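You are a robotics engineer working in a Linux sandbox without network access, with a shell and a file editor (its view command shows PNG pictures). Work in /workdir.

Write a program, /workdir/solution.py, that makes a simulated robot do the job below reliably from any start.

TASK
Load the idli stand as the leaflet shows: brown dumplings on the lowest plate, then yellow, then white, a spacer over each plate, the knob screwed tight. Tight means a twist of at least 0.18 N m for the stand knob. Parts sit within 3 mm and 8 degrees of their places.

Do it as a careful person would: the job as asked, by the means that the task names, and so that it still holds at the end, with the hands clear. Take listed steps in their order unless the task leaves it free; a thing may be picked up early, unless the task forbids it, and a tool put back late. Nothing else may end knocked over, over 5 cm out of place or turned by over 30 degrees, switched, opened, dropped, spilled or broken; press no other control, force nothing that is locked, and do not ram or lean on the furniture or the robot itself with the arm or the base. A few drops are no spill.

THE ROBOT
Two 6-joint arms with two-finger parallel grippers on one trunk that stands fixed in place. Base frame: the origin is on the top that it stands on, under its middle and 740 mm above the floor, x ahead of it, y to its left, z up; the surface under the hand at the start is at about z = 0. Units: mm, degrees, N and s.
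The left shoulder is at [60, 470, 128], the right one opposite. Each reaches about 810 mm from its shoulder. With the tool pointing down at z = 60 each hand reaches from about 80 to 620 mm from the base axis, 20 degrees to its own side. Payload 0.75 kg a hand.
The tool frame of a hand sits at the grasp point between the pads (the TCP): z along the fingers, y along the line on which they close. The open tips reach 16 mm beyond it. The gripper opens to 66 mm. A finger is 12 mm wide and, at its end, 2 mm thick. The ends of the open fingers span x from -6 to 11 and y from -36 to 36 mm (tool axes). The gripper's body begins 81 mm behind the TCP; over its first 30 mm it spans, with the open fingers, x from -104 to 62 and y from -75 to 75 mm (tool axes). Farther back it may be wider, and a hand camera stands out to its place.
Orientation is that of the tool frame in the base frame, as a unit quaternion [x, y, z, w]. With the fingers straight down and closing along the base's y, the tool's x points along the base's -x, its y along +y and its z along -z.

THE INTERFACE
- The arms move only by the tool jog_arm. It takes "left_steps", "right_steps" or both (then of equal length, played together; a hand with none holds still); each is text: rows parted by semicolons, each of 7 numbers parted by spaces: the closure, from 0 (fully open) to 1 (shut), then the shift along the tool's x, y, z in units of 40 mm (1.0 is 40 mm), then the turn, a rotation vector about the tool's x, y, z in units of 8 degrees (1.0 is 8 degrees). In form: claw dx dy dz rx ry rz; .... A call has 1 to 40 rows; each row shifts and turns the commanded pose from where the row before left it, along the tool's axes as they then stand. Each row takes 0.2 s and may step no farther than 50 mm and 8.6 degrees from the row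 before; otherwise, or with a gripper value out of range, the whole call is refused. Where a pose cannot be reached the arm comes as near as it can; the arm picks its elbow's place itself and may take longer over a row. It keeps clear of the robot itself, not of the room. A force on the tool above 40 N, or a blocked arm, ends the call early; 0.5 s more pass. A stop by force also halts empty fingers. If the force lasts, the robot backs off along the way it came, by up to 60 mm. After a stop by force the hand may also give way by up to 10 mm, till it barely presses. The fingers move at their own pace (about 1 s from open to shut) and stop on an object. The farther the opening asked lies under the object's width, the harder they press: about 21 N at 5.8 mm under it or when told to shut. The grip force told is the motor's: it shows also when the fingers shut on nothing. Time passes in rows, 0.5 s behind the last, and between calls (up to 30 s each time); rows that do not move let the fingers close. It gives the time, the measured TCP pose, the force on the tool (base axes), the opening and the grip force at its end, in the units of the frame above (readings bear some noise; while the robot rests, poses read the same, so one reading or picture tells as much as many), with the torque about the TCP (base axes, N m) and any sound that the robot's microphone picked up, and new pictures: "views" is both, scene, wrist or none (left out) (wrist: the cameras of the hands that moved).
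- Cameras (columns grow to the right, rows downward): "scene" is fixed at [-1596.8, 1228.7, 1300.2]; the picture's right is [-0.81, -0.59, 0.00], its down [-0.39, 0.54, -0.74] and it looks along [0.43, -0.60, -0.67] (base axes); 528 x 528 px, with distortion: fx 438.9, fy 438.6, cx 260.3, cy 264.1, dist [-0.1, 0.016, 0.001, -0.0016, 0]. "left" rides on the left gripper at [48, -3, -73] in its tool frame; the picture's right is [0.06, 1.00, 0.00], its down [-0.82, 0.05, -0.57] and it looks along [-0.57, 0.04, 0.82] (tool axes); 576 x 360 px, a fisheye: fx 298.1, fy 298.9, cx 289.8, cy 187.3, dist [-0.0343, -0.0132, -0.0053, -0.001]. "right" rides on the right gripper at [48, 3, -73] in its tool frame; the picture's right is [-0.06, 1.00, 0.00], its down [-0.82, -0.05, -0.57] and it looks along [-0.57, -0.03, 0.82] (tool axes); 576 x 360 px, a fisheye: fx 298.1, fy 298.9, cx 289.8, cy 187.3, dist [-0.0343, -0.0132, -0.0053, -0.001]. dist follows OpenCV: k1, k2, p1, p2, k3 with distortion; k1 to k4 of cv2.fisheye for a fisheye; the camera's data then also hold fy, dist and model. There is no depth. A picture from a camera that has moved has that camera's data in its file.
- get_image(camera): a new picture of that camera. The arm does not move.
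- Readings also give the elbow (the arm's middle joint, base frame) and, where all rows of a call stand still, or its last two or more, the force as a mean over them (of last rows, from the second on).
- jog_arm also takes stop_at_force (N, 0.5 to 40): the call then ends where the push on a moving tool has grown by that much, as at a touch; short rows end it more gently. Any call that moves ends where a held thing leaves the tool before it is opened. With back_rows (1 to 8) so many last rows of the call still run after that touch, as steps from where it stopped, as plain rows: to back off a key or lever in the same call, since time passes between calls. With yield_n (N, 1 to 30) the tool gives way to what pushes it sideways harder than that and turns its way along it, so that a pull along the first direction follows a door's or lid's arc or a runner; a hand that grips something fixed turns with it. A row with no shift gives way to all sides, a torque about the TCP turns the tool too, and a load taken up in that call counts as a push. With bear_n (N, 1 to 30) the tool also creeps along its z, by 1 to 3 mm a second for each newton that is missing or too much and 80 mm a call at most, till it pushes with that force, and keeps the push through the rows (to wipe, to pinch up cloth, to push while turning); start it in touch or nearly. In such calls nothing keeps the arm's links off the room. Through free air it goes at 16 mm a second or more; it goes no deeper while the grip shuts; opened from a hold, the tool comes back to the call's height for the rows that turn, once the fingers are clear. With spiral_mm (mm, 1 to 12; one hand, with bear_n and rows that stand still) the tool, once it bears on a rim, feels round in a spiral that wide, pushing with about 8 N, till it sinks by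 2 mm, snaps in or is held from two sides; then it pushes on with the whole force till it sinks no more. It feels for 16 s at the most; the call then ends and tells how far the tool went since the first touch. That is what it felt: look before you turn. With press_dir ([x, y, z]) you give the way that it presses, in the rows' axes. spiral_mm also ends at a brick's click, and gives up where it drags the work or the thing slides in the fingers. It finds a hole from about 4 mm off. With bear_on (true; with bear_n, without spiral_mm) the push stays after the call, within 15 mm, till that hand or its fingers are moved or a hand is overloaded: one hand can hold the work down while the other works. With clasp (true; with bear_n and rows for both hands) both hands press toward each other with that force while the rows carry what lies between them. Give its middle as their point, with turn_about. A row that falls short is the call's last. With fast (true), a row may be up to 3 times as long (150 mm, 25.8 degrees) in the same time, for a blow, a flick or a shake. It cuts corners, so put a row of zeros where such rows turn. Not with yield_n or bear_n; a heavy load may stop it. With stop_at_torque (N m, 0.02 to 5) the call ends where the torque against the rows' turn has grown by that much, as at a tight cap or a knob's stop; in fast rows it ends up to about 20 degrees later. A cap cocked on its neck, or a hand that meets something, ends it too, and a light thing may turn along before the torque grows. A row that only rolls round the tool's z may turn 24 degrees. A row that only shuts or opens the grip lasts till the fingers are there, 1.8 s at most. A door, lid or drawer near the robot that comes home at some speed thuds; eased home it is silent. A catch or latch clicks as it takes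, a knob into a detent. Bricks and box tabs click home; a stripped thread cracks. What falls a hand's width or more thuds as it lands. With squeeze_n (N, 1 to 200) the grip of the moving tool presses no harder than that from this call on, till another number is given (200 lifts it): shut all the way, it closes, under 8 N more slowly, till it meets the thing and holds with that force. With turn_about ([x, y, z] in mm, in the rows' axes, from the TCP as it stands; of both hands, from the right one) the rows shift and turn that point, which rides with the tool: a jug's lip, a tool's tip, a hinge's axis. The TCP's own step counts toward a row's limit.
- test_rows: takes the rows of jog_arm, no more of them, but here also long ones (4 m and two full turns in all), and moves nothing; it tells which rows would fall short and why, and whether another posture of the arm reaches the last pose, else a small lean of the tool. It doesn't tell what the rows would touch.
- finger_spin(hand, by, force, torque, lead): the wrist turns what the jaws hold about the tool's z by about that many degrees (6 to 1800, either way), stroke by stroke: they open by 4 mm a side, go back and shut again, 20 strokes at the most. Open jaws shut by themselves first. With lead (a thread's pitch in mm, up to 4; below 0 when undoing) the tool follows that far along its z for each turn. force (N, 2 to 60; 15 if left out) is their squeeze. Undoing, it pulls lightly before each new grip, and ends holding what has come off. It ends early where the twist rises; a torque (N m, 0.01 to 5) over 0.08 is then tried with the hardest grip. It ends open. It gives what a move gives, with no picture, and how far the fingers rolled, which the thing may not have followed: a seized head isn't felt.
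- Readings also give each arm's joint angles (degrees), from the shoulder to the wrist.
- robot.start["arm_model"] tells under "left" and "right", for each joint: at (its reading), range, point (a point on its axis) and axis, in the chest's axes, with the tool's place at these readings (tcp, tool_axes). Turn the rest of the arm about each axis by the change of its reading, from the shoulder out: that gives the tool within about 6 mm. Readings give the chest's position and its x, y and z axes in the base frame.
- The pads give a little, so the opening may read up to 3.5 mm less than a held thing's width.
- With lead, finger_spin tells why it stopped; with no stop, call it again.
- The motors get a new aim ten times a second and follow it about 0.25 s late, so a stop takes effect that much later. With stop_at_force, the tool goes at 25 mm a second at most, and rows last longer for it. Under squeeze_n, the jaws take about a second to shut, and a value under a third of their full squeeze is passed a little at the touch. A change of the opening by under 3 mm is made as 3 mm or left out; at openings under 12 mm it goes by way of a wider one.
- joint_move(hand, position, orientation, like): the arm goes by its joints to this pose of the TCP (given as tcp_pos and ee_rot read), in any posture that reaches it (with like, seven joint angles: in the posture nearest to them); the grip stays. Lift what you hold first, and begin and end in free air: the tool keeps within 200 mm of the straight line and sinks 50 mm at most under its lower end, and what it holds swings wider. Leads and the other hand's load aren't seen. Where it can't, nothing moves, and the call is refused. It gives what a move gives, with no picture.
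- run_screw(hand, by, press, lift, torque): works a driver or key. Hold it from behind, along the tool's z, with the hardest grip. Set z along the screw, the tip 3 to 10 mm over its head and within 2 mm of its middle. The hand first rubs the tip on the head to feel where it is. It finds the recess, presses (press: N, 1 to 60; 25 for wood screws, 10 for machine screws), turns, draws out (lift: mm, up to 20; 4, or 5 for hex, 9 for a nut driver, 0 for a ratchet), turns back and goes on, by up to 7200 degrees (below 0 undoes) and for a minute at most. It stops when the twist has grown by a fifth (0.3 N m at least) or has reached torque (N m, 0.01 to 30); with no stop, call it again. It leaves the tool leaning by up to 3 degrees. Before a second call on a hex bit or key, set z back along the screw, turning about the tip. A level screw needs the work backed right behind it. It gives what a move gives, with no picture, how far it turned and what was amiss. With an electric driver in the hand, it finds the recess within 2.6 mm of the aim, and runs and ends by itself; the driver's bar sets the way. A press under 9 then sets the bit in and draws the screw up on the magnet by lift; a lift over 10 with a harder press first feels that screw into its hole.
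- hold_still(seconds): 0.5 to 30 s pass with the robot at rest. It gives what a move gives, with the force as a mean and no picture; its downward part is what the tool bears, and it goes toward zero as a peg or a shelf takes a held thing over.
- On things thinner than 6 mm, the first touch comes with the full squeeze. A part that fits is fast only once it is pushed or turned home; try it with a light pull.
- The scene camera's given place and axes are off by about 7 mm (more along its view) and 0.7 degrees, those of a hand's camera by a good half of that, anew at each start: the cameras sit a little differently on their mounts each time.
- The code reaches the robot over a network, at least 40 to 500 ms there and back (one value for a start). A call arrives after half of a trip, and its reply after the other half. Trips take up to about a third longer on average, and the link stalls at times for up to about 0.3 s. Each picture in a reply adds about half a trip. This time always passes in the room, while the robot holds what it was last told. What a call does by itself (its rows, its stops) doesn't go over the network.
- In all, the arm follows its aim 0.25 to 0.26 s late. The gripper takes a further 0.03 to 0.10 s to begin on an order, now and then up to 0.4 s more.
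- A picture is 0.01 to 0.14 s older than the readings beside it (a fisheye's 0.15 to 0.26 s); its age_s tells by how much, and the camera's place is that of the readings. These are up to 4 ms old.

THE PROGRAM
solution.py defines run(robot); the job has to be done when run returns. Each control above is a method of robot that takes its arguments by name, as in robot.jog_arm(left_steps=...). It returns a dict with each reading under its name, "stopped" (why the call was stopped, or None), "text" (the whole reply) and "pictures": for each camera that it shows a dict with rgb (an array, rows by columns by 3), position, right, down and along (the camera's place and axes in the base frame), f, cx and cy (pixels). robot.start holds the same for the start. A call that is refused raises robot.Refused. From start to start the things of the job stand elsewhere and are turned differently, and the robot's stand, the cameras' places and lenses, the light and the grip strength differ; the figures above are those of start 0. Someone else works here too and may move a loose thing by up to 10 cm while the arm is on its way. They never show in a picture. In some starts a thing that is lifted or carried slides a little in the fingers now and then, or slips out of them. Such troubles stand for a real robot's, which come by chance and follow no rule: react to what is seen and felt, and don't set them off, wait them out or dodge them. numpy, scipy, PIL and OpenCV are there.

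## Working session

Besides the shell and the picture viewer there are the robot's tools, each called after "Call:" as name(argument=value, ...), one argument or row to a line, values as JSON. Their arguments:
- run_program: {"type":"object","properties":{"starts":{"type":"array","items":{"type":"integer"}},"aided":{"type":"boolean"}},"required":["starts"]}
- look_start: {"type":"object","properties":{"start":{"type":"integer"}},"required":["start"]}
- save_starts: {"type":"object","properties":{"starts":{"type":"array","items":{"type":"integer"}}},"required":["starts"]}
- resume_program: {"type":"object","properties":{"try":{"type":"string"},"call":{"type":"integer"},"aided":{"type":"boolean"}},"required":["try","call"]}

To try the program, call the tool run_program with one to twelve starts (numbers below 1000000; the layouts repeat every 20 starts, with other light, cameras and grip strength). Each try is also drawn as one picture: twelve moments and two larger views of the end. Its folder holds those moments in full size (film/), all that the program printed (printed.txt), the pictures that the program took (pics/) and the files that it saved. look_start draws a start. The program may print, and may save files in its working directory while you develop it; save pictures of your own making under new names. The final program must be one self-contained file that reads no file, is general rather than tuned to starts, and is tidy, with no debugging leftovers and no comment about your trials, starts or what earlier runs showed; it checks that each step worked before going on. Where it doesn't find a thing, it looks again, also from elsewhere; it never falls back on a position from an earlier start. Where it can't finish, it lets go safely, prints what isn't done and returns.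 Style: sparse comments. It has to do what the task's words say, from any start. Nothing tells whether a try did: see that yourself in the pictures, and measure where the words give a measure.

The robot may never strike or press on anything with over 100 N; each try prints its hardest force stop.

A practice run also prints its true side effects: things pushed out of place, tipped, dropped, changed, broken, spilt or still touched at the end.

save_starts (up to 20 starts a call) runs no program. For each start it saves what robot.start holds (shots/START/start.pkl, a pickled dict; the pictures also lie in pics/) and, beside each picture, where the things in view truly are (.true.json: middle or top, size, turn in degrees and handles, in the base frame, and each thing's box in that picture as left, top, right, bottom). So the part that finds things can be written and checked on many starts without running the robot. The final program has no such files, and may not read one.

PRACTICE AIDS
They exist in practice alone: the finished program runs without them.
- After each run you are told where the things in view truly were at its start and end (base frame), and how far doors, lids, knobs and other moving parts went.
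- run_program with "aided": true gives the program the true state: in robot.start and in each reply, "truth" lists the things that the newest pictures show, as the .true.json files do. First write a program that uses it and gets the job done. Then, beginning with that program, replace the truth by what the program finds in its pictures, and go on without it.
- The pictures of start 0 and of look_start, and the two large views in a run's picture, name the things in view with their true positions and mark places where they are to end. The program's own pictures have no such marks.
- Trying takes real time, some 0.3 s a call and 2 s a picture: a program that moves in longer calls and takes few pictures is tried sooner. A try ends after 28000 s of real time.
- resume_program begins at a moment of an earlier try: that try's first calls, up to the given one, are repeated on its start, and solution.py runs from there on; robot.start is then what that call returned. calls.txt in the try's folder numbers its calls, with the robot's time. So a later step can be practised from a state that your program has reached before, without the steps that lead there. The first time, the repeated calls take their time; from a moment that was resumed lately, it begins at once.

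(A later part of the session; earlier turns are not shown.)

View /workdir/tmp/m.png

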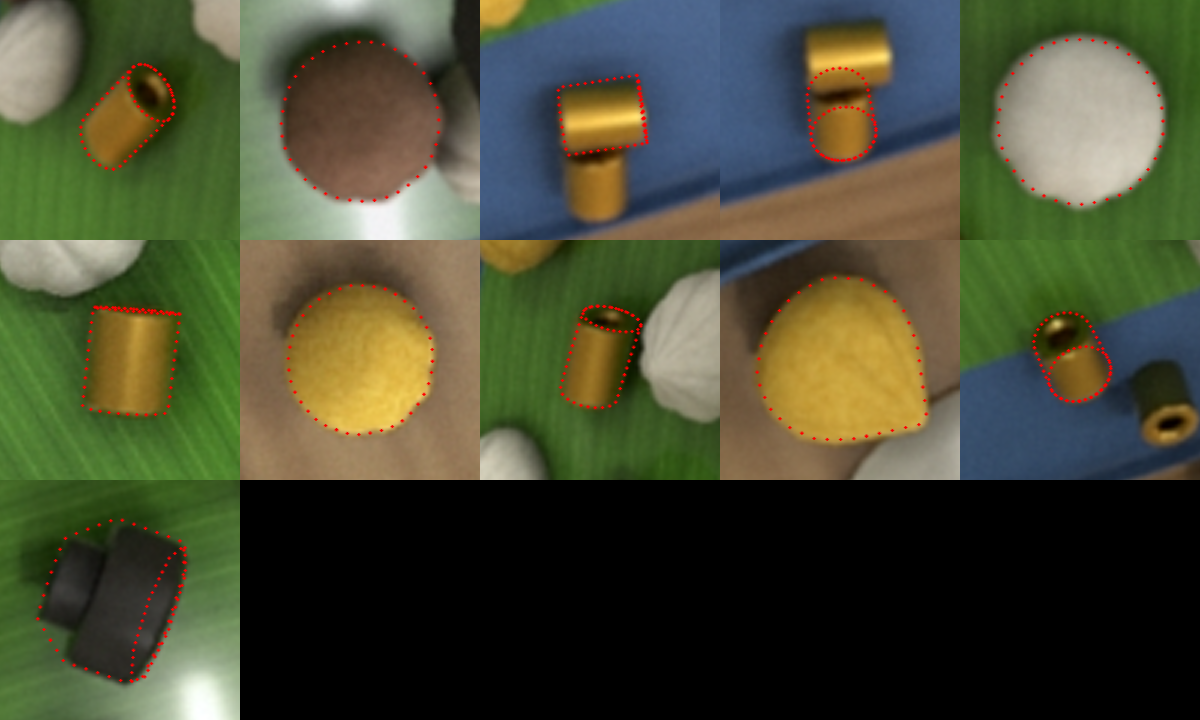

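```bash
cd /workdir; wc -l src/*.py; cat src/a_head.py src/b_arm.py
```

```text
  104 src/a_head.py
  133 src/b_arm.py
  120 src/c_view.py
  264 src/d_find.py
  104 src/e_cal.py
   92 src/f_plan.py
   86 src/g_hold.py
  206 src/h_scene.py
  266 src/i_job.py
 1375 total
"""Load the idli stand: three plates, each with three dumplings and a spacer, then the knob."""
from collections import namedtuple
from functools import cached_property

import cv2
import numpy as np
from scipy import ndimage
from scipy.optimize import least_squares
from scipy.spatial import cKDTree
from scipy.spatial.transform import Rotation

UP = np.array([0.0, 0.0, 1.0])
norm = np.linalg.norm


class Trouble(Exception):
    """A step could not be done."""


# ---------------------------------------------------------------- kinematics

SHOULDER = {"left": np.array([60.0, 470.0, 128.0]), "right": np.array([60.0, -470.0, 128.0])}
UPPER, FORE, HAND = 305.94, 300.0, 199.8
Q_LOW = np.radians([-74, -68, 17, -160, 16, -168])
Q_HIGH = np.radians([74, 76, 146, 160, 117, 168])
LEVER = np.array([500.0, 500.0, 400.0, 200.0, 200.0, 90.0])


def turn(axis, angle):
    angle = np.asarray(angle, float)
    i, j = (axis + 1) % 3, (axis + 2) % 3
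    R = np.zeros(angle.shape + (3, 3))
    R[..., axis, axis] = 1
    R[..., i, i] = R[..., j, j] = np.cos(angle)
    R[..., j, i] = np.sin(angle)
    R[..., i, j] = -np.sin(angle)
    return R


def rotvec(v):
    return Rotation.from_rotvec(v).as_matrix()


def facing(heading, pitch):
    """Tool axes with level jaws; a positive pitch points the fingers toward the heading."""
    return turn(2, np.radians(heading)) @ turn(1, np.radians(180.0 - pitch))


def level(heading):
    return np.array([np.cos(np.radians(heading)), np.sin(np.radians(heading)), 0.0])


def bearing(v):
    return np.degrees(np.arctan2(v[1], v[0]))


def wrap(angle, period=360.0):
    return (angle + period / 2) % period - period / 2


def forward(side, q):
    """TCP, tool axes, elbow and wrist for one set of joint angles or for many."""
    q = np.asarray(q)
    R = turn(2, q[..., 0]) @ turn(1, q[..., 1])
    elbow = SHOULDER[side] + UPPER * R[..., 2]
    R = R @ turn(1, q[..., 2])
    wrist = elbow + FORE * R[..., 2]
    R = R @ turn(2, q[..., 3]) @ turn(1, q[..., 4]) @ turn(2, q[..., 5])
    return wrist + HAND * R[..., 2], R, elbow, wrist


def inverse(side, p, R):
    w = np.asarray(p) - HAND * R[..., 2] - SHOULDER[side]
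    out = np.hypot(w[..., 0], w[..., 1])
    bend = np.arccos(np.clip((out**2 + w[..., 2]**2 - UPPER**2 - FORE**2) / (2 * UPPER * FORE), -1, 1))
    lean = np.arctan2(out, w[..., 2]) - np.arctan2(FORE * np.sin(bend), UPPER + FORE * np.cos(bend))
    swing = np.arctan2(w[..., 1], w[..., 0])
    M = np.swapaxes(turn(2, swing) @ turn(1, lean + bend), -1, -2) @ R
    return np.stack([swing, lean, bend, np.arctan2(M[..., 1, 2], M[..., 0, 2]),
                     np.arccos(np.clip(M[..., 2, 2], -1, 1)), np.arctan2(M[..., 2, 1], -M[..., 2, 0])], -1)


# An arm's errors: a small turn before each joint, shift of its base, link lengths and sag under its weight;
# then the shift and turn of its camera on the mount, the picture's centre and the focal length (per cent).
DOUBT = np.array([0.5, 0.5, 0.7, 0.25, 0.35, 0.05, 0.25, 0.35, 0.25, 0.15, 0.05, 2.5, 0.15, 2.0, 0.05, 0.15, 0.05, 2.5,
                  3.5, 3.5, 2.0, 1.0, 1.0, 0.4, 0.4, 3.5, 3.5, 3.5, 0.35, 0.35, 0.2, 1.2, 1.2, 0.15])


def true_pose(side, q, errors):
    """Where the tool truly is when the joints read q."""
    q = np.array(q, float)
    q[..., 1] += np.radians(errors[23]) * np.sin(q[..., 1])
    q[..., 2] += np.radians(errors[24]) * (np.sin(q[..., 1] + q[..., 2]) - 0.8)
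    skews = rotvec(np.radians(errors[:18]).reshape(6, 3))
    p, R = SHOULDER[side] + errors[18:21], np.eye(3)
    for k, (axis, length) in enumerate(zip((2, 1, 1, 2, 1, 2), (0, UPPER + errors[21], FORE + errors[22], 0, 0, HAND))):
        R = R @ skews[k] @ turn(axis, q[..., k])
        p = p + length * R[..., 2]
    return p, R


def in_range(q):
    return np.all((q >= Q_LOW) & (q <= Q_HIGH), -1)



# ---------------------------------------------------------------- arms

FULL_OPEN = 66.1
RAISE = np.array([0, 0, 1.0, 0, 0])
FRICTION = np.radians([0.24, 0.48, 0.36, 0.03, 0.02, 0.16])


class Arm:
    """One arm. A stance is the tool's true x, y, z, heading and pitch, with the jaws level."""

    def __init__(self, robot, side):
        self.robot, self.side = robot, side
        self.errors = np.zeros(len(DOUBT))
        self.closure, self.hold, self.barred = 0.0, None, []
        self.note(robot.start)
        self.restart()

    def note(self, reply):
        self.reply = reply
        self.read_p = np.array(reply[self.side + "_tcp_pos"], float)
        self.read_R = Rotation.from_quat(reply[self.side + "_ee_rot"]).as_matrix()
        self.q = inverse(self.side, self.read_p, self.read_R)
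        self.width = float(reply[self.side + "_gripper_width"])

    def restart(self):
        self.command, self.goal, self.way = self.q, self.q, np.zeros(6)

    def pose(self, q=None):
        return true_pose(self.side, self.q if q is None else q, self.errors)

    def joints(self, stances):
        """The joint readings at which the tool truly has these stances."""
        stances = np.asarray(stances, float)
        q = ideal = inverse(self.side, stances[..., :3], facing(stances[..., 3], stances[..., 4]))
        for _ in range(4):
            q = q + wrap(ideal - inverse(self.side, *self.pose(q)), 2 * np.pi)
        return q

    def stance(self):
        p, R = self.pose(self.goal)
        swing = np.degrees(self.goal[0])
        heading = swing + wrap(bearing(R[:, 1]) - 90 - swing)
        return np.r_[p, heading, np.degrees(np.arctan2(R[:, 2] @ level(heading), -R[2, 2]))]

    def line(self, start, end):
        return self.joints(np.linspace(start, end, int(norm((end - start) * [1, 1, 1, 2.5, 2.5]) / 9) + 2))

    def steps(self, commands):
        p, R = forward(self.side, commands)[:2]
        back = np.swapaxes(R[:-1], 1, 2)
        shifts = np.einsum("nij,nj->ni", back, np.diff(p, axis=0))
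        return np.c_[shifts / 40, Rotation.from_matrix(back @ R[1:]).as_rotvec(degrees=True) / 8]

    def send(self, commands, **options):
        """Play joint commands as rows of tool steps."""
        commands = np.vstack([self.command, commands])
        steps = self.steps(commands)
        pieces = (np.maximum(norm(steps[:, :3], axis=1) / 1.2, norm(steps[:, 3:], axis=1) / 1.03) + 1).astype(int)
        commands = np.vstack([np.linspace(a, b, n + 1)[1:] for a, b, n in zip(commands, commands[1:], pieces)])
        for first in range(0, len(commands), 40):
            part = np.vstack([self.command, commands[first:first + 40]])
            rows = "; ".join(" ".join("%.5f" % v for v in (self.closure, *step)) for step in self.steps(part))
            self.note(self.robot.jog_arm(**{self.side + "_steps": rows}, **options))
            self.command = part[-1]
            short = any(key.startswith(self.side + " hand out of reach") for key in self.reply)
            if self.reply["stopped"] or short:
                reason = self.reply["stopped"] or "out of reach"
                dbg('HALT', reason, [self.reply[k] for k in self.reply if 'reach' in k])
                if short:
                    self.barred.append(self.q)
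                self.note(self.robot.hold_still(seconds=0.5))
                self.restart()
                raise Trouble("the %s hand was stopped: %s" % (self.side, reason))

    def follow(self, path, speed):
        """Run along joint waypoints, easing in and out and leading each joint by its friction."""
        path = np.vstack([self.goal, path])
        steps = self.steps(path)
        length = np.r_[0, np.cumsum(np.maximum(40 * norm(steps[:, :3], axis=1), 40 * norm(steps[:, 3:], axis=1)) + 1e-6)]
        count = int(np.ceil(length[-1] / (0.2 * speed))) + 2
        pace = np.minimum(np.minimum(np.arange(1, count + 1) / 2, np.arange(count, 0, -1) / 2.5), 1)
        at = np.cumsum(pace) / pace.sum() * length[-1]
        points = np.stack([np.interp(at, length, path[:, j]) for j in range(6)], 1)
        ways = np.clip(np.diff(np.vstack([path[0], points]), axis=0) * LEVER / 0.05, -1, 1)
        self.goal, self.way = path[-1], ways[-1]
        self.send(points + FRICTION * ways)

    def go(self, stance, speed=100.0, free=True):
        path = self.line(self.stance(), np.array(stance, float))[1:]
        if np.abs(np.diff(np.vstack([self.goal, path]), axis=0)).max() > 0.6 or path[-1, 2] < 0.15:
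            raise Trouble("the %s arm can't make a straight move" % self.side)
        self.follow(path, speed)
        if free:
            self.learn(np.abs(self.way) > 0.9, 0.5)

    def learn(self, moved, gain):
        """The commanded pose and the load aren't told: infer their offset from where the joints came to rest."""
        lag = self.q - self.command
        self.command = self.command + gain * np.where(moved, lag + FRICTION * self.way, lag - np.clip(lag, -FRICTION, FRICTION))

    def miss(self):
        return self.pose()[0] - self.pose(self.goal)[0]

    def settle(self, tolerance, slack=1.0):
        """Work the joints through their friction till the tool is at the goal; its height may be off by the slack."""
        stance = self.stance()
        for k in range(11):
            self.goal = self.joints(stance + np.clip(self.pose()[0][2] - stance[2], -slack, slack) * RAISE)
            if norm(self.miss()) < tolerance * (1 + 0.1 * k) and norm(self.pose()[1] - self.pose(self.goal)[1]) < 0.022:
                dbg('settled', k)
                return
            error = self.goal - self.q
            active = np.abs(error) * LEVER > 0.5 * tolerance
            self.way = np.where(active, np.sign(error), 0)
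            self.send((self.goal + FRICTION * self.way)[None])
            self.learn(active, 0.4)

    def roll(self, angle):
        """Turn the wrist alone; gives the twist about the vertical that it then feels."""
        step = np.radians([0, 0, 0, 0, 0, angle])
        self.goal = self.goal + step
        self.send((self.command + step)[None])
        return self.reply[self.side + "_moment"][2]

    def grip(self, opening, squeeze=200):
        self.closure = float(np.clip(1 - opening / FULL_OPEN, 0, 1))
        self.send(self.command[None], squeeze_n=squeeze)

    def look(self):
        self.note(self.robot.hold_still(seconds=0.5))
        return View(self, self.robot.get_image(camera=self.side)["pictures"][self.side])
```

```bash
cd /workdir; cat src/c_view.py src/d_find.py
```

```text
# ---------------------------------------------------------------- pictures

def slab(*corners):
    return np.array([(x, y, z) for x, ys, z in corners for y in ys], float)


FINGERTIP = slab((7.8, (0.4, 1.6), 16), (-2.5, (0.4, 1.6), 16), (12.1, (2.9, 12.5), -6), (-10, (2.6, 9.4), -6))
FINGER = [slab((7.8, (0.4, 1.6), 16), (-2.5, (0.4, 1.6), 16), (16.4, (5.4, 23.4), -28), (-27, (7.6, 27), -56)),
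          slab((16.4, (5.4, 23.4), -28), (26.1, (7, 30), -45.6), (21.2, (7, 36), -58.7), (-27, (7.6, 27), -56), (-6, (4, 40), -75))]


class View:
    """A hand camera's picture, with the geometry to go between pixels and the base frame."""

    def __init__(self, arm, picture):
        self.arm, self.q, self.width = arm, arm.q, arm.width
        self.given_focal = np.array([picture["f"], picture["fy"]], float)
        self.middle = np.array([picture["cx"], picture["cy"]], float)
        self.dist = np.array(picture["dist"], float)
        axes = Rotation.from_matrix(np.stack([picture["right"], picture["down"], picture["along"]], 1)).as_matrix()
        self.mount_p = arm.read_R.T @ (np.array(picture["position"], float) - arm.read_p)
        self.mount_R = arm.read_R.T @ axes
        r, g, b = cv2.split(np.log(np.asarray(picture["rgb"], np.float32)[..., :3] + 16))
        self.image = cv2.merge([(r + g + b) / 3, r - g, b - g])
        self.update()

    def update(self):
        errors = self.arm.errors
        self.tool_p, self.tool_R = self.arm.pose(self.q)
        self.p = self.tool_p + self.tool_R @ (self.mount_p + errors[25:28])
        self.R = self.tool_R @ rotvec(np.radians(errors[28:31])) @ self.mount_R
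        self.centre, self.focal = self.middle + errors[31:33], self.given_focal * (1 + errors[33] / 100)
        self.__dict__.pop("clear", None)

    def bend(self, angle):
        a = angle * angle
        return 1 + a * (self.dist[0] + a * (self.dist[1] + a * (self.dist[2] + a * self.dist[3])))

    def lens(self, local):
        r = np.hypot(local[..., 0], local[..., 1]) + 1e-9
        angle = np.minimum(np.arctan2(r, local[..., 2]), 1.5)
        return local[..., :2] * (angle * self.bend(angle) / r)[..., None]

    def project(self, points):
        return self.centre + self.focal * self.lens((np.asarray(points, float) - self.p) @ self.R)

    def rays(self, pixels):
        xy = (np.asarray(pixels, float) - self.centre) / self.focal
        r = angle = norm(xy, axis=-1) + 1e-9
        for _ in range(8):
            angle = r / self.bend(angle)
        return np.concatenate([xy * (np.sin(angle) / r)[..., None], np.cos(angle)[..., None]], -1) @ self.R.T

    def on_level(self, pixels, z):
        rays = self.rays(pixels)
        return self.p + rays * ((z - self.p[2]) / np.minimum(rays[..., 2:], -0.02))

    def both_fingers(self, pieces):
        return [(piece + [0, self.width / 2, 0]) * [1, sign, 1] for piece in pieces for sign in (1, -1)]

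    @cached_property
    def clear(self):
        """Where the picture is free of the fingers."""
        clear = np.zeros(self.image.shape[:2], np.uint8)
        cv2.circle(clear, tuple(int(v) for v in self.middle), 286, 1, -1)
        for piece in self.both_fingers(FINGER):
            points = outline(self, Thing("finger", self.tool_p, self.tool_R), [piece], 240)[0]
            cv2.fillPoly(clear, [np.int32(self.project(points).round())], 0)
        return cv2.erode(clear, np.ones((7, 7), np.uint8), borderValue=0).astype(np.float32)

    def pick(self, pixels, image=None):
        """The picture's values at these pixels, and whether each is in free view."""
        flat = np.clip(pixels, -9, 999).astype(np.float32).reshape(-1, 2)
        count = len(flat)
        flat = np.pad(flat, ((0, -count % 256), (0, 0))).reshape(-1, 256, 2)
        image = self.image if image is None else image
        values = cv2.remap(image, flat, None, cv2.INTER_LINEAR, borderMode=cv2.BORDER_REPLICATE)
        seen = cv2.remap(self.clear, flat, None, cv2.INTER_LINEAR) > 0.99
        shape = pixels.shape[:-1]
        return values.reshape(flat.size // 2, -1)[:count].reshape(shape + (-1,)), seen.ravel()[:count].reshape(shape)

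    def sample(self, points):
        return self.pick(self.project(points))

    def sees(self, points):
        return self.sample(np.atleast_2d(points))[1]

    def edges(self, blur):
        """The colour gradient's structure tensor: xx - yy, 2 xy and xx + yy."""
        smooth = cv2.GaussianBlur(self.image, (0, 0), blur) * np.float32([1.0, 1.6, 0.8])
        dx, dy = cv2.Sobel(smooth, -1, 1, 0) * (blur / 8), cv2.Sobel(smooth, -1, 0, 1) * (blur / 8)
        xx, xy, yy = (dx * dx).sum(2), (dx * dy).sum(2), (dy * dy).sum(2)
        return cv2.merge([xx - yy, 2 * xy, xx + yy])

    @cached_property
    def fine_edges(self):
        return self.edges(0.9)

    @cached_property
    def edge_ways(self):
        tensor = cv2.GaussianBlur(self.edges(1.2), (0, 0), 1.2)
        return tensor[..., :2] / (tensor[..., 2:] + 0.03**2)

    @cached_property
    def spots(self):
        """Pixels and strengths of small dark blobs."""
        layers = []
        for blur in (1.0, 1.5, 2.2, 3.3, 5.0):
            smooth = cv2.GaussianBlur(self.image[..., 0], (0, 0), blur)
            xx, yy, xy = (cv2.Sobel(smooth, -1, i, j) / 4 for i, j in ((2, 0), (0, 2), (1, 1)))
            layers.append(((xx + yy) / 2 - np.hypot((xx - yy) / 2, xy)) * blur**2)
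        layers = np.array(layers)
        best = layers.max(0)
        v, u = np.nonzero((best == cv2.dilate(best, np.ones((5, 5)))) & (best > 0.04) & (self.clear > 0))
        k = layers[:, v, u].argmax(0)
        top = best[v, u]
        shift = [np.clip((a - b) / (2 * (a + b - 2 * top) - 1e-9), -1, 1)
                 for a, b in ((layers[k, v, u - 1], layers[k, v, u + 1]), (layers[k, v - 1, u], layers[k, v + 1, u]))]
        return np.c_[u + shift[0], v + shift[1]], top


# ---------------------------------------------------------------- finding things

def circle(radius, z=0.0, count=48, start=0.0):
    a = np.radians(start) + np.arange(count) * 2 * np.pi / count
    return np.c_[radius * np.cos(a), radius * np.sin(a), np.full(count, float(z))]


def lathe(*profile):
    return np.vstack([circle(radius, z) for z, radius in profile])


# Each thing's frame has its origin in the middle of its foot. Outlines are lists of convex point sets.
TRAY_FLOOR = 4.0
SHEET, HUB_TOP = 12.0, 28.0
WELLS = circle(41, 2, 3, 60)
HOLES = np.vstack([np.array([(48, 0, SHEET), (66, 0, SHEET), (58, 10, SHEET), (58, -10, SHEET)]) @ turn(2, a).T
                   for a in np.radians([0, 120, 240])])
ROD_TOP = 184.0
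REACH = 40
MIDDLE = {"plate": 23.0, "dumpling": 14.0, "spacer": 11.0, "knob": 15.0, "stand": 0.0}
OUTLINE = {
    "plate": [lathe((SHEET, 9), (HUB_TOP, 9)), circle(9, HUB_TOP), circle(4.4, HUB_TOP), circle(76, SHEET, 96),
              *(circle(30, SHEET) + well * [1, 1, 0] for well in WELLS), *(circle(2, 0, 12) + hole for hole in HOLES)],
    "dumpling": [lathe((0, 11), (3, 15), (8, 17.6), (13, 18.3), (19, 17), (25, 13), (31, 6.5), (36.5, 1.5))],
    "spacer": [lathe((0, 9.5), (22, 9.5)), circle(9.5, 22)],
    "knob": [np.vstack([circle(16, 8, 8), circle(16, 22, 8), circle(9, 0)]), circle(15.5, 22.5, 8)],
    "stand": [lathe((0, 60), (3, 60)), lathe((30, 4), (170, 4))],
}


class Thing:
    def __init__(self, kind, p, R=None, score=0.0):
        self.kind, self.p, self.score = kind, np.array(p, float), score
        self.R = np.eye(3) if R is None else R
        self.shade, self.seen = np.zeros(3), 1.0

    @property
    def yaw(self):
        return bearing(self.R[:, 0])

    @property
    def tilt(self):
        return np.degrees(np.arccos(np.clip(self.R[2, 2], -1, 1)))

    @property
    def middle(self):
        return self.at(MIDDLE[self.kind] * UP)

    def at(self, points):
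        return self.p + np.asarray(points, float) @ self.R.T


def unit(v):
    return v / (norm(v, axis=-1, keepdims=True) + 1e-12)


def outline(view, thing, parts, most=90):
    """Points on the outlines of a thing's parts as the view sees them, and the normals there in the picture."""
    points, ahead = [], []
    for part in parts:
        cloud = thing.at(part)
        along = unit(unit(cloud - view.p).mean(0))
        side = unit(np.cross(along, view.R[:, 1]))
        flat = (cloud - view.p) @ np.c_[side, np.cross(along, side)] / np.maximum((cloud - view.p) @ along, 1)[:, None]
        hull = cv2.convexHull(np.float32(1000 * flat), returnPoints=False)[:, 0]
        ring = cloud[np.r_[hull, hull[0]]]
        length = np.r_[0, np.cumsum(norm(np.diff(view.project(ring), axis=0), axis=1) + 1e-6)]
        at = np.linspace(0, length[-1], int(np.clip(length[-1] / 2, 16, most)), endpoint=False)
        for out, shift in ((points, 0), (ahead, 0.3)):
            out.append(np.stack([np.interp(at + shift, length, ring[:, k]) for k in range(3)], 1))
    points = np.vstack(points)
    tangents = unit(view.project(np.vstack(ahead)) - view.project(points))
    return points, tangents[:, ::-1] * [1, -1]


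def shifted(thing, step, pivot):
    """The thing moved by a shift and a turn (degrees) about a point."""
    spin = rotvec(np.radians(step[3:]))
    moved = Thing(thing.kind, pivot + spin @ (thing.p - pivot) + step[:3], spin @ thing.R, thing.score)
    moved.shade = thing.shade
    return moved


def edge_strips(view, thing, parts, spread, pivot, scale):
    """For points on a thing's outline: how far each way of being off moves them, and the edge strength across them."""
    points, normals = outline(view, thing, parts)
    pixels = view.project(points)
    slopes = np.stack([((view.project(points + 0.01 * (s[:3] + np.cross(np.radians(s[3:]), points - pivot))) - pixels)
                        * normals).sum(1) * 100 for s in spread])
    reach = int(np.clip(2.5 * scale * norm(slopes, axis=0).max() + 3, 4, REACH))
    tensor, seen = view.pick(pixels[:, None] + normals[:, None] * np.arange(-reach, reach + 0.1, 0.5)[:, None], view.fine_edges)
    seen |= thing.kind == "finger"
    across = tensor[..., 0] * (normals[:, :1]**2 - normals[:, 1:]**2) + tensor[..., 1] * 2 * normals[:, :1] * normals[:, 1:]
    strength = np.sqrt(np.maximum(across, 0)) * seen
    strength /= ndimage.maximum_filter1d(strength, 13, axis=1) * 0.8 + 0.03
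    return slopes.T, *(np.pad(a, ((0, 0), (2 * (REACH - reach),) * 2), "edge") for a in (np.where(seen, strength, 0.3), seen))


def fit_outline(views, thing, spread, parts=None, pivot=None):
    """Lay a thing's outline on the edges in one view or several. The rows of spread are the ways in which it may be off."""
    parts = parts or OUTLINE[thing.kind]
    spread = np.diag(spread)[np.array(spread) > 0] if np.ndim(spread) == 1 else np.array(spread, float)
    pivot = thing.p if pivot is None else pivot
    dice = np.random.default_rng(0)
    best, fitted = np.zeros(len(spread)), thing
    for scale in (1.0, 0.3):
        strips = [edge_strips(view, fitted, parts, spread, pivot, scale) for view in np.atleast_1d(views)]
        slopes, strength, seen = (np.vstack(a) for a in zip(*strips))
        rows = np.arange(len(slopes))
        start, cloud = best.copy(), best + dice.normal(size=(1500, len(spread))) * scale
        for _ in range(6):
            at = np.clip(((cloud - start) @ slopes.T + REACH) * 2, 0, 4 * REACH - 0.001)
            low = at.astype(int)
            values = strength[rows, low] * (low + 1 - at) + strength[rows, low + 1] * (at - low)
            order = np.argsort(0.004 * (cloud**2).sum(1) - values.mean(1))[:25]
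            best, elite = cloud[order[0]], cloud[order]
            cloud = np.vstack([best, best + dice.normal(size=(300, 25)) @ (elite - best) / 6])
        fitted = shifted(thing, best @ spread, pivot)
    visible = seen[rows, low[order[0]]]
    fitted.seen = visible.mean()
    fitted.score = values[order[0]][visible].mean() if visible.sum() > 5 else 0.0
    return fitted


def round_things(view, z, radius, ball, least):
    """Places at height z where the picture shows a ring of this radius, the best first."""
    step = min(max(radius / 8, 1.5), 3.0)
    x, y = (view.p[k] + np.arange(-1, 1, step / (1.3 * (view.p[2] - z))) * 1.3 * (view.p[2] - z) for k in (0, 1))
    grid = np.stack(np.broadcast_arrays(x[:, None], y, z), -1)
    rays = unit(grid - view.p)
    use = view.sample(grid)[1] & (rays[..., 2] < -0.55) & (np.abs(grid[..., 0] - 340) < 240) & (np.abs(grid[..., 1]) < 560)
    if not use.any():
        return []
    normal = rays[use] if ball else UP[None]
    one = unit(np.cross(normal, [0, 1, 0]))
    a = circle(radius, count=20)
    pixels = view.project(grid[use][:, None] + a[:, :1] * one[:, None] + a[:, 1:2] * np.cross(normal, one)[:, None])
    t = unit(np.roll(pixels, -1, 1) - np.roll(pixels, 1, 1))
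    ways, seen = view.pick(pixels, view.edge_ways)
    agree = ways[..., 0] * (t[..., 1]**2 - t[..., 0]**2) - ways[..., 1] * 2 * t[..., 0] * t[..., 1]
    score = np.zeros(use.shape)
    score[use] = (agree * seen).sum(1) / np.maximum(seen.sum(1), 15)
    peaks = (score == ndimage.maximum_filter(score, int(1.5 * radius / step))) & (score > least)
    return [(grid[peaks][k], score[peaks][k]) for k in np.argsort(-score[peaks])[:20]]


def tint(view, points):
    """Median brightness, red and blue at these points."""
    values, seen = view.sample(points)
    return np.median(values[seen], 0) if seen.any() else np.full(3, np.nan)


def plates_in(view, foot):
    """Plates with their foot at this height, known by their holes: (plate, hole numbers, pixels)."""
    pixels = view.spots[0][np.argsort(-view.spots[1])[:160]]
    pixels = pixels[view.rays(pixels)[:, 2] < -0.4]
    pattern = HOLES[:, 0] + 1j * HOLES[:, 1]
    found = []
    while len(pixels) >= 6:
        flat = view.on_level(pixels, foot + SHEET)[:, :2] @ [1, 1j]
        tree = cKDTree(np.c_[flat.real, flat.imag])
        gaps = flat - flat[:, None]
        scales, middles = [], []
        for k in range(4):
            factor = gaps / (pattern[k + 4] - pattern[k])
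            i, j = np.nonzero(np.abs(np.abs(factor) - 1) < 0.1)
            scales.append(factor[i, j])
            middles.append(flat[i] - factor[i, j] * pattern[k])
        guesses = np.concatenate(middles)[:, None] + np.concatenate(scales)[:, None] * pattern
        if not len(guesses):
            break
        misses = tree.query(np.stack([guesses.real, guesses.imag], -1), distance_upper_bound=6)[0]
        guess = guesses[np.exp(-(misses / 2.5)**2).sum(1).argmax()]
        guess = np.c_[guess.real, guess.imag]
        basis = np.c_[HOLES[:, :2], np.ones(12)]
        for limit in (5.0, 2.5, 1.6):
            miss, index = tree.query(guess)
            hit = miss < limit
            if hit.sum() < 6:
                return found
            mapping = np.linalg.lstsq(basis[hit], tree.data[index[hit]], rcond=None)[0]
            guess = basis @ mapping
        yaw = np.arctan2(mapping[0, 1] - mapping[1, 0], mapping[0, 0] + mapping[1, 1])
        plate = Thing("plate", [*mapping[2], foot], turn(2, yaw), hit.sum())
        inside = np.abs(flat - mapping[2] @ [1, 1j]) < 74
        bore = norm(view.on_level(view.spots[0], foot + HUB_TOP)[:, :2] - plate.p[:2], axis=1).min() < 4
        if hit.sum() + 2 * bore >= 8 and inside.sum() < 50 and abs(tint(view, plate.at(circle(40, SHEET)))[1]) < 0.25:
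            found.append((plate, np.nonzero(hit)[0], pixels[index[hit]]))
        pixels = pixels[~inside]
    return found


def fit_holes(view, plate):
    """The plate turned and laid on the holes that show round its middle, at the height that their spread tells; or None."""
    flat = view.on_level(view.spots[0], plate.p[2] + SHEET)[:, :2] @ [1, 1j]
    middle, pattern = plate.p[:2] @ [1, 1j], HOLES[:, :2] @ [1, 1j]
    flat = np.r_[flat[np.abs(flat - middle) < 76], middle]
    spins = np.exp(1j * np.radians(plate.yaw + np.arange(-60, 60)))
    gaps = np.abs((middle + spins[:, None] * pattern)[..., None] - flat).min(2)
    spin = spins[np.exp(-(gaps / 2.5)**2).sum(1).argmax()]
    for limit in (4.0, 2.0, 1.3):
        gaps = np.abs((middle + spin * pattern)[:, None] - flat)
        hit = gaps.min(1) < limit
        if hit.sum() < 5:
            return None
        middle, spin = np.linalg.lstsq(np.c_[np.ones(12), pattern][hit], flat[gaps.argmin(1)[hit]], rcond=None)[0]
    p = view.p + ([middle.real, middle.imag, plate.p[2] + SHEET] - view.p) / abs(spin)
    return Thing("plate", p - SHEET * UP, turn(2, np.angle(spin)), hit.sum())


def patch(view, middle, radius):
    """Points on a disc that faces the camera."""
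    one = unit(np.cross(middle - view.p, [0, 1, 0]))
    other = np.cross(unit(middle - view.p), one)
    a = np.vstack([circle(radius * k / 3, count=6 * k) for k in (1, 2, 3)])
    return middle + a[:, :1] * one + a[:, 1:2] * other


def dumplings_in(view, foot):
    found = []
    for middle, _ in round_things(view, foot + 16, 17.8, True, 0.3):
        inner, seen = view.sample(patch(view, middle, 13))
        if seen.mean() < 0.8 or any(norm(middle[:2] - other.p[:2]) < 33 for other in found):
            continue
        shade = np.median(inner[seen], 0)
        if shade[1] < -0.15 or shade[0] < 3.7 or np.percentile(inner[seen, 1], 10) < shade[1] - 0.2:
            continue
        thing = fit_outline(view, Thing("dumpling", [*middle[:2], foot]), [1.5, 1.5, 0, 0, 0, 0])
        thing.shade = shade
        if thing.score > 0.68:
            found.append(thing)
    return found


def spacers_in(view, foot):
    found = []
    for middle in view.on_level(view.spots[0][view.spots[1] > 0.12], foot + 21):
        ring, seen = view.sample(middle + circle(7.5, 1, 16))
        if (middle - view.p)[2] / norm(middle - view.p) < -0.5 and (seen & (ring[:, 1] > 0.02) & (ring[:, 2] < -0.4)).sum() > 11:
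            thing = fit_outline(view, Thing("spacer", [*middle[:2], foot]), [1, 1, 0, 0, 0, 0])
            if thing.score > 0.7 and all(norm(thing.p - other.p) > 15 for other in found):
                found.append(thing)
    return found


def knobs_in(view, foot):
    found = []
    for middle, _ in round_things(view, foot + 15, 16.5, True, 0.2):
        inner, seen = view.sample(middle + np.vstack([circle(5, 8, 6), circle(11, 8, 12)]))
        around = tint(view, patch(view, middle, 26)[18:])
        shade = np.median(inner, 0)
        if seen.mean() > 0.8 and np.ptp(inner[seen, 0]) < 0.6 and shade[0] < around[0] - 0.1 and abs(shade[1]) < 0.25 and abs(shade[2]) < 0.3:
            found.append(fit_outline(view, Thing("knob", [*middle[:2], foot]), [1.5, 1.5, 0, 0, 0, 12]))
    return [thing for thing in sorted(found, key=lambda thing: -thing.score)[:1] if thing.score > 0.63]


def stands_in(view):
    found = []
    for middle, _ in round_things(view, 2.0, 60.0, False, 0.3)[:4]:
        if abs(tint(view, middle + circle(45))[1]) < 0.25:
            found.append(fit_outline(view, Thing("stand", [*middle[:2], 0]), [2, 2, 0, 0, 0, 0], OUTLINE["stand"][:1]))
    return [thing for thing in sorted(found, key=lambda thing: -thing.score)[:1] if thing.score > 0.63 and thing.seen > 0.6]
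```

```bash
cd /workdir; cat src/e_cal.py src/f_plan.py src/g_hold.py
```

```text
# ---------------------------------------------------------------- calibration

class Calibration:
    """Finds both arms' errors from things that stand still and are seen from several places."""

    def __init__(self, arms):
        self.arms, self.marks, self.sightings = arms, [], []

    def add(self, view, thing, points, pixels, noise, within):
        near = [m for m in self.marks if m.kind == thing.kind and norm(m.p - thing.p) < within]
        if near:
            mark = min(near, key=lambda m: norm(m.p - thing.p))
        else:
            mark = Thing(thing.kind, thing.p, thing.R)
            mark.shades = []
            self.marks.append(mark)
        mark.shades.append(thing.shade)
        mark.score += 2 if thing.kind == "dumpling" and thing.score > 0.85 else 1
        if thing.kind == "plate":
            points = points @ turn(2, np.radians(120 * np.round((thing.yaw - mark.yaw) / 120))).T
        self.sightings.append((view, mark, np.atleast_2d(points), np.atleast_2d(pixels), noise))

    def believed(self, least):
        """The things that were seen surely enough; of two that can't both be there, the one seen last."""
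        things = []
        for mark in dict.fromkeys(s[1] for s in reversed(self.sightings)):
            if mark and mark.score >= least:
                if mark.kind not in ("stand", "knob") or all(thing.kind != mark.kind for thing in things):
                    things.append(Thing(mark.kind, mark.p, mark.R))
                    things[-1].shade = np.median(mark.shades, 0)
        return things

    def misses(self, sightings):
        """A function that gives one arm's misses in its pictures from its errors and the marks' places."""
        views = list(dict.fromkeys(s[0] for s in sightings))
        sizes = [len(s[2]) for s in sightings]
        of_view = np.repeat([views.index(s[0]) for s in sightings], sizes)
        of_mark = np.repeat([self.marks.index(s[1]) if s[1] else -1 for s in sightings], sizes)
        points, pixels = (np.vstack([s[k] for s in sightings]) for k in (2, 3))
        noise = np.repeat([s[4] for s in sightings], sizes)[:, None]
        q, mount_p, mount_R = (np.array([getattr(v, name) for v in views]) for name in ("q", "mount_p", "mount_R"))
        lens, heights = views[0], [m.p[2] for m in self.marks]

        def misses(errors, marks):
            p, R = true_pose(lens.arm.side, q, errors)
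            world = np.c_[marks[:, :2], heights][of_mark] + np.einsum("nij,nj->ni", turn(2, np.radians(marks[:, 2]))[of_mark], points)
            at_tool = np.where(of_mark[:, None] < 0, points, np.einsum("ni,nij->nj", world - p[of_view], R[of_view]))
            mount = rotvec(np.radians(errors[28:31])) @ mount_R
            local = np.einsum("ni,nij->nj", at_tool - mount_p[of_view] - errors[25:28], mount[of_view])
            return (lens.middle + errors[31:33] + lens.given_focal * (1 + errors[33] / 100) * lens.lens(local) - pixels) / noise

        return misses, of_mark

    def solve(self, cuts=(20, 6, 3, 2, 2)):
        count = len(DOUBT)
        values = np.concatenate([arm.errors for arm in self.arms] + [[*m.p[:2], m.yaw] for m in self.marks])
        errors, marks = values[:2 * count].reshape(2, count), values[2 * count:].reshape(-1, 3)
        groups = [[s for s in self.sightings if s[0].arm is arm] for arm in self.arms]
        models = [(k, *self.misses(group)) for k, group in enumerate(groups) if group and self.marks]
        prior = np.r_[np.tile(DOUBT, 2)**-2.0, np.full(marks.size, 1e-5)]
        for cut in cuts:
            normal, pull = np.diag(prior), prior * np.r_[errors.ravel(), np.zeros(marks.size)]
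            for k, misses, of_mark in models:
                miss = misses(errors[k], marks)
                slopes = np.zeros((len(miss), 2, len(values)))
                for i, step in enumerate(1e-3 * np.eye(count)):
                    slopes[:, :, k * count + i] = (misses(errors[k] + step, marks) - miss) * 1e3
                for i, step in enumerate(1e-3 * np.eye(3)):
                    slopes[np.arange(len(miss)), :, 2 * count + 3 * np.maximum(of_mark, 0) + i] = (misses(errors[k], marks + step) - miss) * 1e3
                weight = np.repeat(1 / (1 + (miss**2).sum(1) / cut**2), 2)
                slopes = slopes.reshape(-1, len(values))
                normal, pull = normal + slopes.T * weight @ slopes, pull + slopes.T @ (weight * miss.ravel())
            values -= np.linalg.solve(normal, pull)
        for arm, own in zip(self.arms, errors):
            arm.errors = own
        for mark, (x, y, yaw) in zip(self.marks, marks):
            mark.p[:2], mark.R = (x, y), turn(2, np.radians(yaw))
        for view in {s[0] for s in self.sightings}:
            view.update()

    def study(self, view, within, kinds):
        """Find the things of these kinds in a view and note them."""
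        found = []
        if "finger" in kinds and sum(s[1] is None and s[0].arm is view.arm for s in self.sightings) < 4:
            tips = fit_outline(view, Thing("finger", view.tool_p, view.tool_R), np.c_[view.R.T * [[4], [4], [3]], np.zeros((3, 3))],
                               view.both_fingers([FINGERTIP]))
            points = np.array([(3, sign * (view.width / 2 + 3), 10) for sign in (1, -1)])
            if tips.score > 0.6:
                self.sightings.append((view, None, points, view.project(tips.at(points)), 3.0))
        if "plate" in kinds:
            for plate, numbers, pixels in plates_in(view, TRAY_FLOOR):
                self.add(view, plate, HOLES[numbers], pixels, 0.35, 2.5 * within)
                found.append(plate)
        for kind, find, height, noise in (("dumpling", dumplings_in, 15, 0.8), ("spacer", spacers_in, 18, 0.4), ("knob", knobs_in, 15, 0.6)):
            for thing in find(view, TRAY_FLOOR) if kind in kinds else []:
                if thing.seen > 0.6:
                    self.add(view, thing, [0, 0, height], view.project(thing.at([0, 0, height])), noise * (1 if thing.seen > 0.85 else 3), within)
                found.append(thing)
        for stand in stands_in(view) if "stand" in kinds else []:
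            self.add(view, stand, [0, 0, 2], view.project(stand.at([0, 0, 2])), 0.5, within)
            found.append(stand)
        return found


# ---------------------------------------------------------------- paths

def box(xs, ys, zs, spacing=14.0):
    """Points on the faces of a box."""
    axes = [np.linspace(a, b, int(np.ceil((b - a) / spacing)) + 1) for a, b in (xs, ys, zs)]
    points = np.stack(np.meshgrid(*axes), -1).reshape(-1, 3)
    return points[((points == points.min(0)) | (points == points.max(0))).any(1)]


BODY = np.vstack([box((-22, 22), (-75, 75), (-105, -81)), box((-35, 32), (-36, 36), (-135, -95), 24),
                  box((42, 62), (-12, 12), (-83, -63)), box((-104, -36), (-21, 21), (-150, -102), 17),
                  box((-32, 32), (-42, 42), (-235, -150), 32)])
JAW = np.vstack([box(xs, ys, (z, z), 12) for z, xs, ys in [
    (16, (-3, 8), (0, 2)), (6, (-6, 10), (1, 7)), (-6, (-10, 13), (2, 13)), (-18, (-14, 16), (3, 19)),
    (-30, (-18, 19), (4, 24)), (-43, (-23, 27), (5, 29)), (-56, (-28, 27), (6, 30)), (-70, (-22, 22), (5, 32))]])


def hand_points(opening, load=None):
    jaw = JAW + [0, opening / 2, 0]
    return np.vstack([BODY, jaw, jaw * [1, -1, 1]] + ([] if load is None else [load]))


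class Room:
    """What the hands must keep clear of: upright posts (x, y, radius, top) and the leaning leaflet."""

    def __init__(self, posts, leaflet):
        self.posts, self.leaflet = np.array(posts, float).reshape(-1, 4), leaflet

    def clearance(self, arm, q, hand, floor=0.0):
        q = np.atleast_2d(q)
        p, R = arm.pose(q)
        elbow, wrist = forward(arm.side, q)[2:]
        forearm = wrist[:, None] + np.linspace(0, 1, 16)[:, None] * (elbow - wrist)[:, None] - 50 * UP
        x, y, z = np.moveaxis(np.concatenate([p[:, None] + hand @ np.swapaxes(R, 1, 2), forearm], 1), -1, 0).astype(np.float32)
        gap = np.minimum(z - floor, np.maximum(0.93 * (self.leaflet + 0.38 * z - x), z - 270)).min(1)
        lowest = z.min(1)
        for px, py, radius, top in self.posts:
            near = (lowest < top + 40) & (np.hypot(p[:, 0] - px, p[:, 1] - py) < radius + (160 if top < 60 else 500))
            if near.any():
                gap[near] = np.minimum(gap[near], np.maximum(np.hypot(x[near] - px, y[near] - py) - radius, z[near] - top).min(1))
        for barred in arm.barred:
            gap = np.minimum(gap, np.degrees(np.abs(q - barred)[:, :5].max(1)))
        return np.where(in_range(q), np.minimum(gap, 40), -99.0)

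    def route(self, arm, start, goal, hand, margin=13.0):
        """Stances from start to goal that keep the margin, or near the ends as much of it as these have."""
        ends = self.clearance(arm, arm.joints([start, goal]), hand)
        scale = np.array([1, 1, 1.2, 2, 2])
        dice = np.random.default_rng(1)

        def free(a, b):
            q = arm.line(a, b)
            if np.abs(np.diff(q, axis=0)).max() > 0.25:
                return False
            p = np.linspace(a, b, len(q))[:, :3]
            need = np.minimum(margin, np.minimum(*(gap + 0.08 * norm(p - end[:3], axis=1) for gap, end in zip(ends, (start, goal)))) - 2)
            if ends[0] < -90:
                need = np.where(norm(p - start[:3], axis=1) < 40, -100, np.maximum(need, min(5, ends[1] - 2)))
            return all((self.clearance(arm, q[k::3], hand) >= need[k::3]).all() for k in range(min(3, len(q))))

        def shortened(path):
            done = [0]
            while done[-1] < len(path) - 1:
                done.append(next(k for k in range(len(path) - 1, done[-1], -1) if k == done[-1] + 1 or free(path[done[-1]], path[k])))
            return [path[k] for k in done]

        if ends[1] < -90:
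            return None
        options = [[start, goal]]
        for z in (max(start[2], goal[2]), 95, 130, 170, 215, 245):
            up, down = (np.r_[s[:2], max(s[2], z), s[3:]] for s in (start, goal))
            options += [[start, up, goal], [start, down, goal], [start, up, down, goal]]
        for a in range(0, 360, 45):
            options += [[start, end + np.r_[90 * level(a), 0, 0], goal] for end in (start, goal)]
        for path in sorted(options, key=lambda s: norm(np.diff(s, axis=0) * scale, axis=1).sum()):
            if all(free(a, b) for a, b in zip(path, path[1:])):
                return [s for k, s in enumerate(path) if k == 0 or norm(s - path[k - 1]) > 0.1]
        trees = [[start]], [[goal]]
        for count in range(900):
            grown, other = trees[count % 2], trees[1 - count % 2]
            aim = start + dice.uniform(-0.2, 1.2) * (goal - start) + dice.normal(size=5) * [90, 90, 45, 30, 7] + [0, 0, 35, 0, 0]
            branch = min(grown, key=lambda path: norm((path[-1] - aim) * scale))
            aim = branch[-1] + (aim - branch[-1]) * min(1, dice.uniform(25, 90) / norm((aim - branch[-1]) * scale))
            if free(branch[-1], aim):
                grown.append(branch + [aim])
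                meet = min(other, key=lambda path: norm((path[-1] - aim) * scale))
                if free(aim, meet[-1]):
                    path = grown[-1] + meet[::-1]
                    return shortened(path[::-1] if count % 2 else path)
        return None


# ---------------------------------------------------------------- holding things

# Height of the pads above the thing's foot, openings for taking and leaving it, widths that mean it is held,
# squeeze, length of the straight way in and out, and the pitches to choose from.
Grip = namedtuple("Grip", "height wide loose least most squeeze approach pitches")
GRIP = {
    "plate": Grip(23, 42, 34, 14, 21, 200, 65, [42, 45, 38, 33]),
    "dumpling": Grip(16, 56, 47, 28, 40, 4, 65, [0, -5, 5, -10, 10, -15, 15, -21, 22, -27, 29, 36]),
    "spacer": Grip(15, 42, 32, 15, 22, 200, 65, [28, 33, 38]),
    "knob": Grip(16, 52, 46, 25, 35, 200, 40, [0]),
    "stand": Grip(130, 48, 40, 4, 11, 200, 65, [35, 42, 28]),
}
POST = {"plate": [(76, 12), (9, 28)], "dumpling": [(18.5, 22), (12, 31), (4, 37)], "spacer": [(9.5, 22)], "knob": [(16, 23)],
        "stand": [(60, 3), (10, 20), (4, ROD_TOP)]}
PAD = np.array([2.7, 0.0, 9.0])


def ahead(stance, distance):
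    """The stance moved along the fingers."""
    stance = np.array(stance, float)
    stance[..., :3] += distance * facing(stance[..., 3], stance[..., 4])[..., 2]
    return stance


def grasp_at(kind, p, heading, pitch):
    heading, pitch = np.broadcast_arrays(np.asarray(heading, float), np.asarray(pitch, float))
    pad = PAD * [kind != "knob", 1, 1]
    return np.concatenate([p + GRIP[kind].height * UP - facing(heading, pitch) @ pad, heading[..., None], pitch[..., None]], -1)


class Hold:
    """How a thing sits in the fingers."""

    def __init__(self, arm, thing):
        self.arm, self.kind, self.shade = arm, thing.kind, thing.shade
        self.note(thing)
        self.p[1] -= (self.p + GRIP[self.kind].height * self.R[:, 2])[1]

    def note(self, thing):
        p, R = self.arm.pose()
        self.p, self.R = R.T @ (thing.p - p), R.T @ thing.R

    def thing(self):
        p, R = self.arm.pose()
        thing = Thing(self.kind, p + R @ self.p, R @ self.R)
        thing.shade = self.shade
        return thing

    @property
    def firm(self):
        return GRIP[self.kind].least < self.arm.width < GRIP[self.kind].most

    @property
    def load(self):
        return self.p + np.vstack([circle(radius, z, 14) for radius, top in POST[self.kind] for z in (0, top)]) @ self.R.T

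    def stance(self, p, heading):
        """The stance in which the thing stands upright at p."""
        pitch = np.degrees(np.arctan2(-self.R[0, 2], -self.R[2, 2]))
        return np.r_[p - facing(heading, pitch) @ self.p, heading, pitch]

    def measure(self):
        """See how the thing sits now; gives the view."""
        view = self.arm.look()
        if not self.firm:
            raise Trouble("the %s is not in the fingers" % self.kind)
        thing, pad, none = self.thing(), view.tool_p + view.tool_R @ PAD, np.zeros(3)
        y = view.tool_R[:, 1]
        spin, tip, sink = np.r_[none, thing.R[:, 2]], np.r_[none, y], np.r_[-UP, none]
        spread, slips = [np.r_[0.6 * y, none], 1.2 * sink], [0 * spin, 4 * sink]
        if self.kind in ("plate", "dumpling"):
            spread.append(np.r_[(1.5 if self.kind == "plate" else 0.4) * np.cross(y, UP), none])
        if self.kind != "dumpling":
            spread.append(2 * tip)
            slips += [7 * tip, -7 * tip]
        if self.kind in ("plate", "knob"):
            spread.append(4 * spin)
            slips += [angle * spin for angle in (-18, -9, 9, 18)]
        fits = [fit_outline(view, shifted(thing, slip, pad), spread, pivot=pad) for slip in slips]
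        p, R = self.p, self.R
        thing = max(fits, key=lambda fit: fit.score + 0.02 * (fit is fits[0]))
        self.note(thing)
        dbg('inhand', self.kind, self.p - p, np.degrees(Rotation.from_matrix(self.R @ R.T).as_rotvec()), thing.score, fits[0].score, tr(thing))
        return view
```

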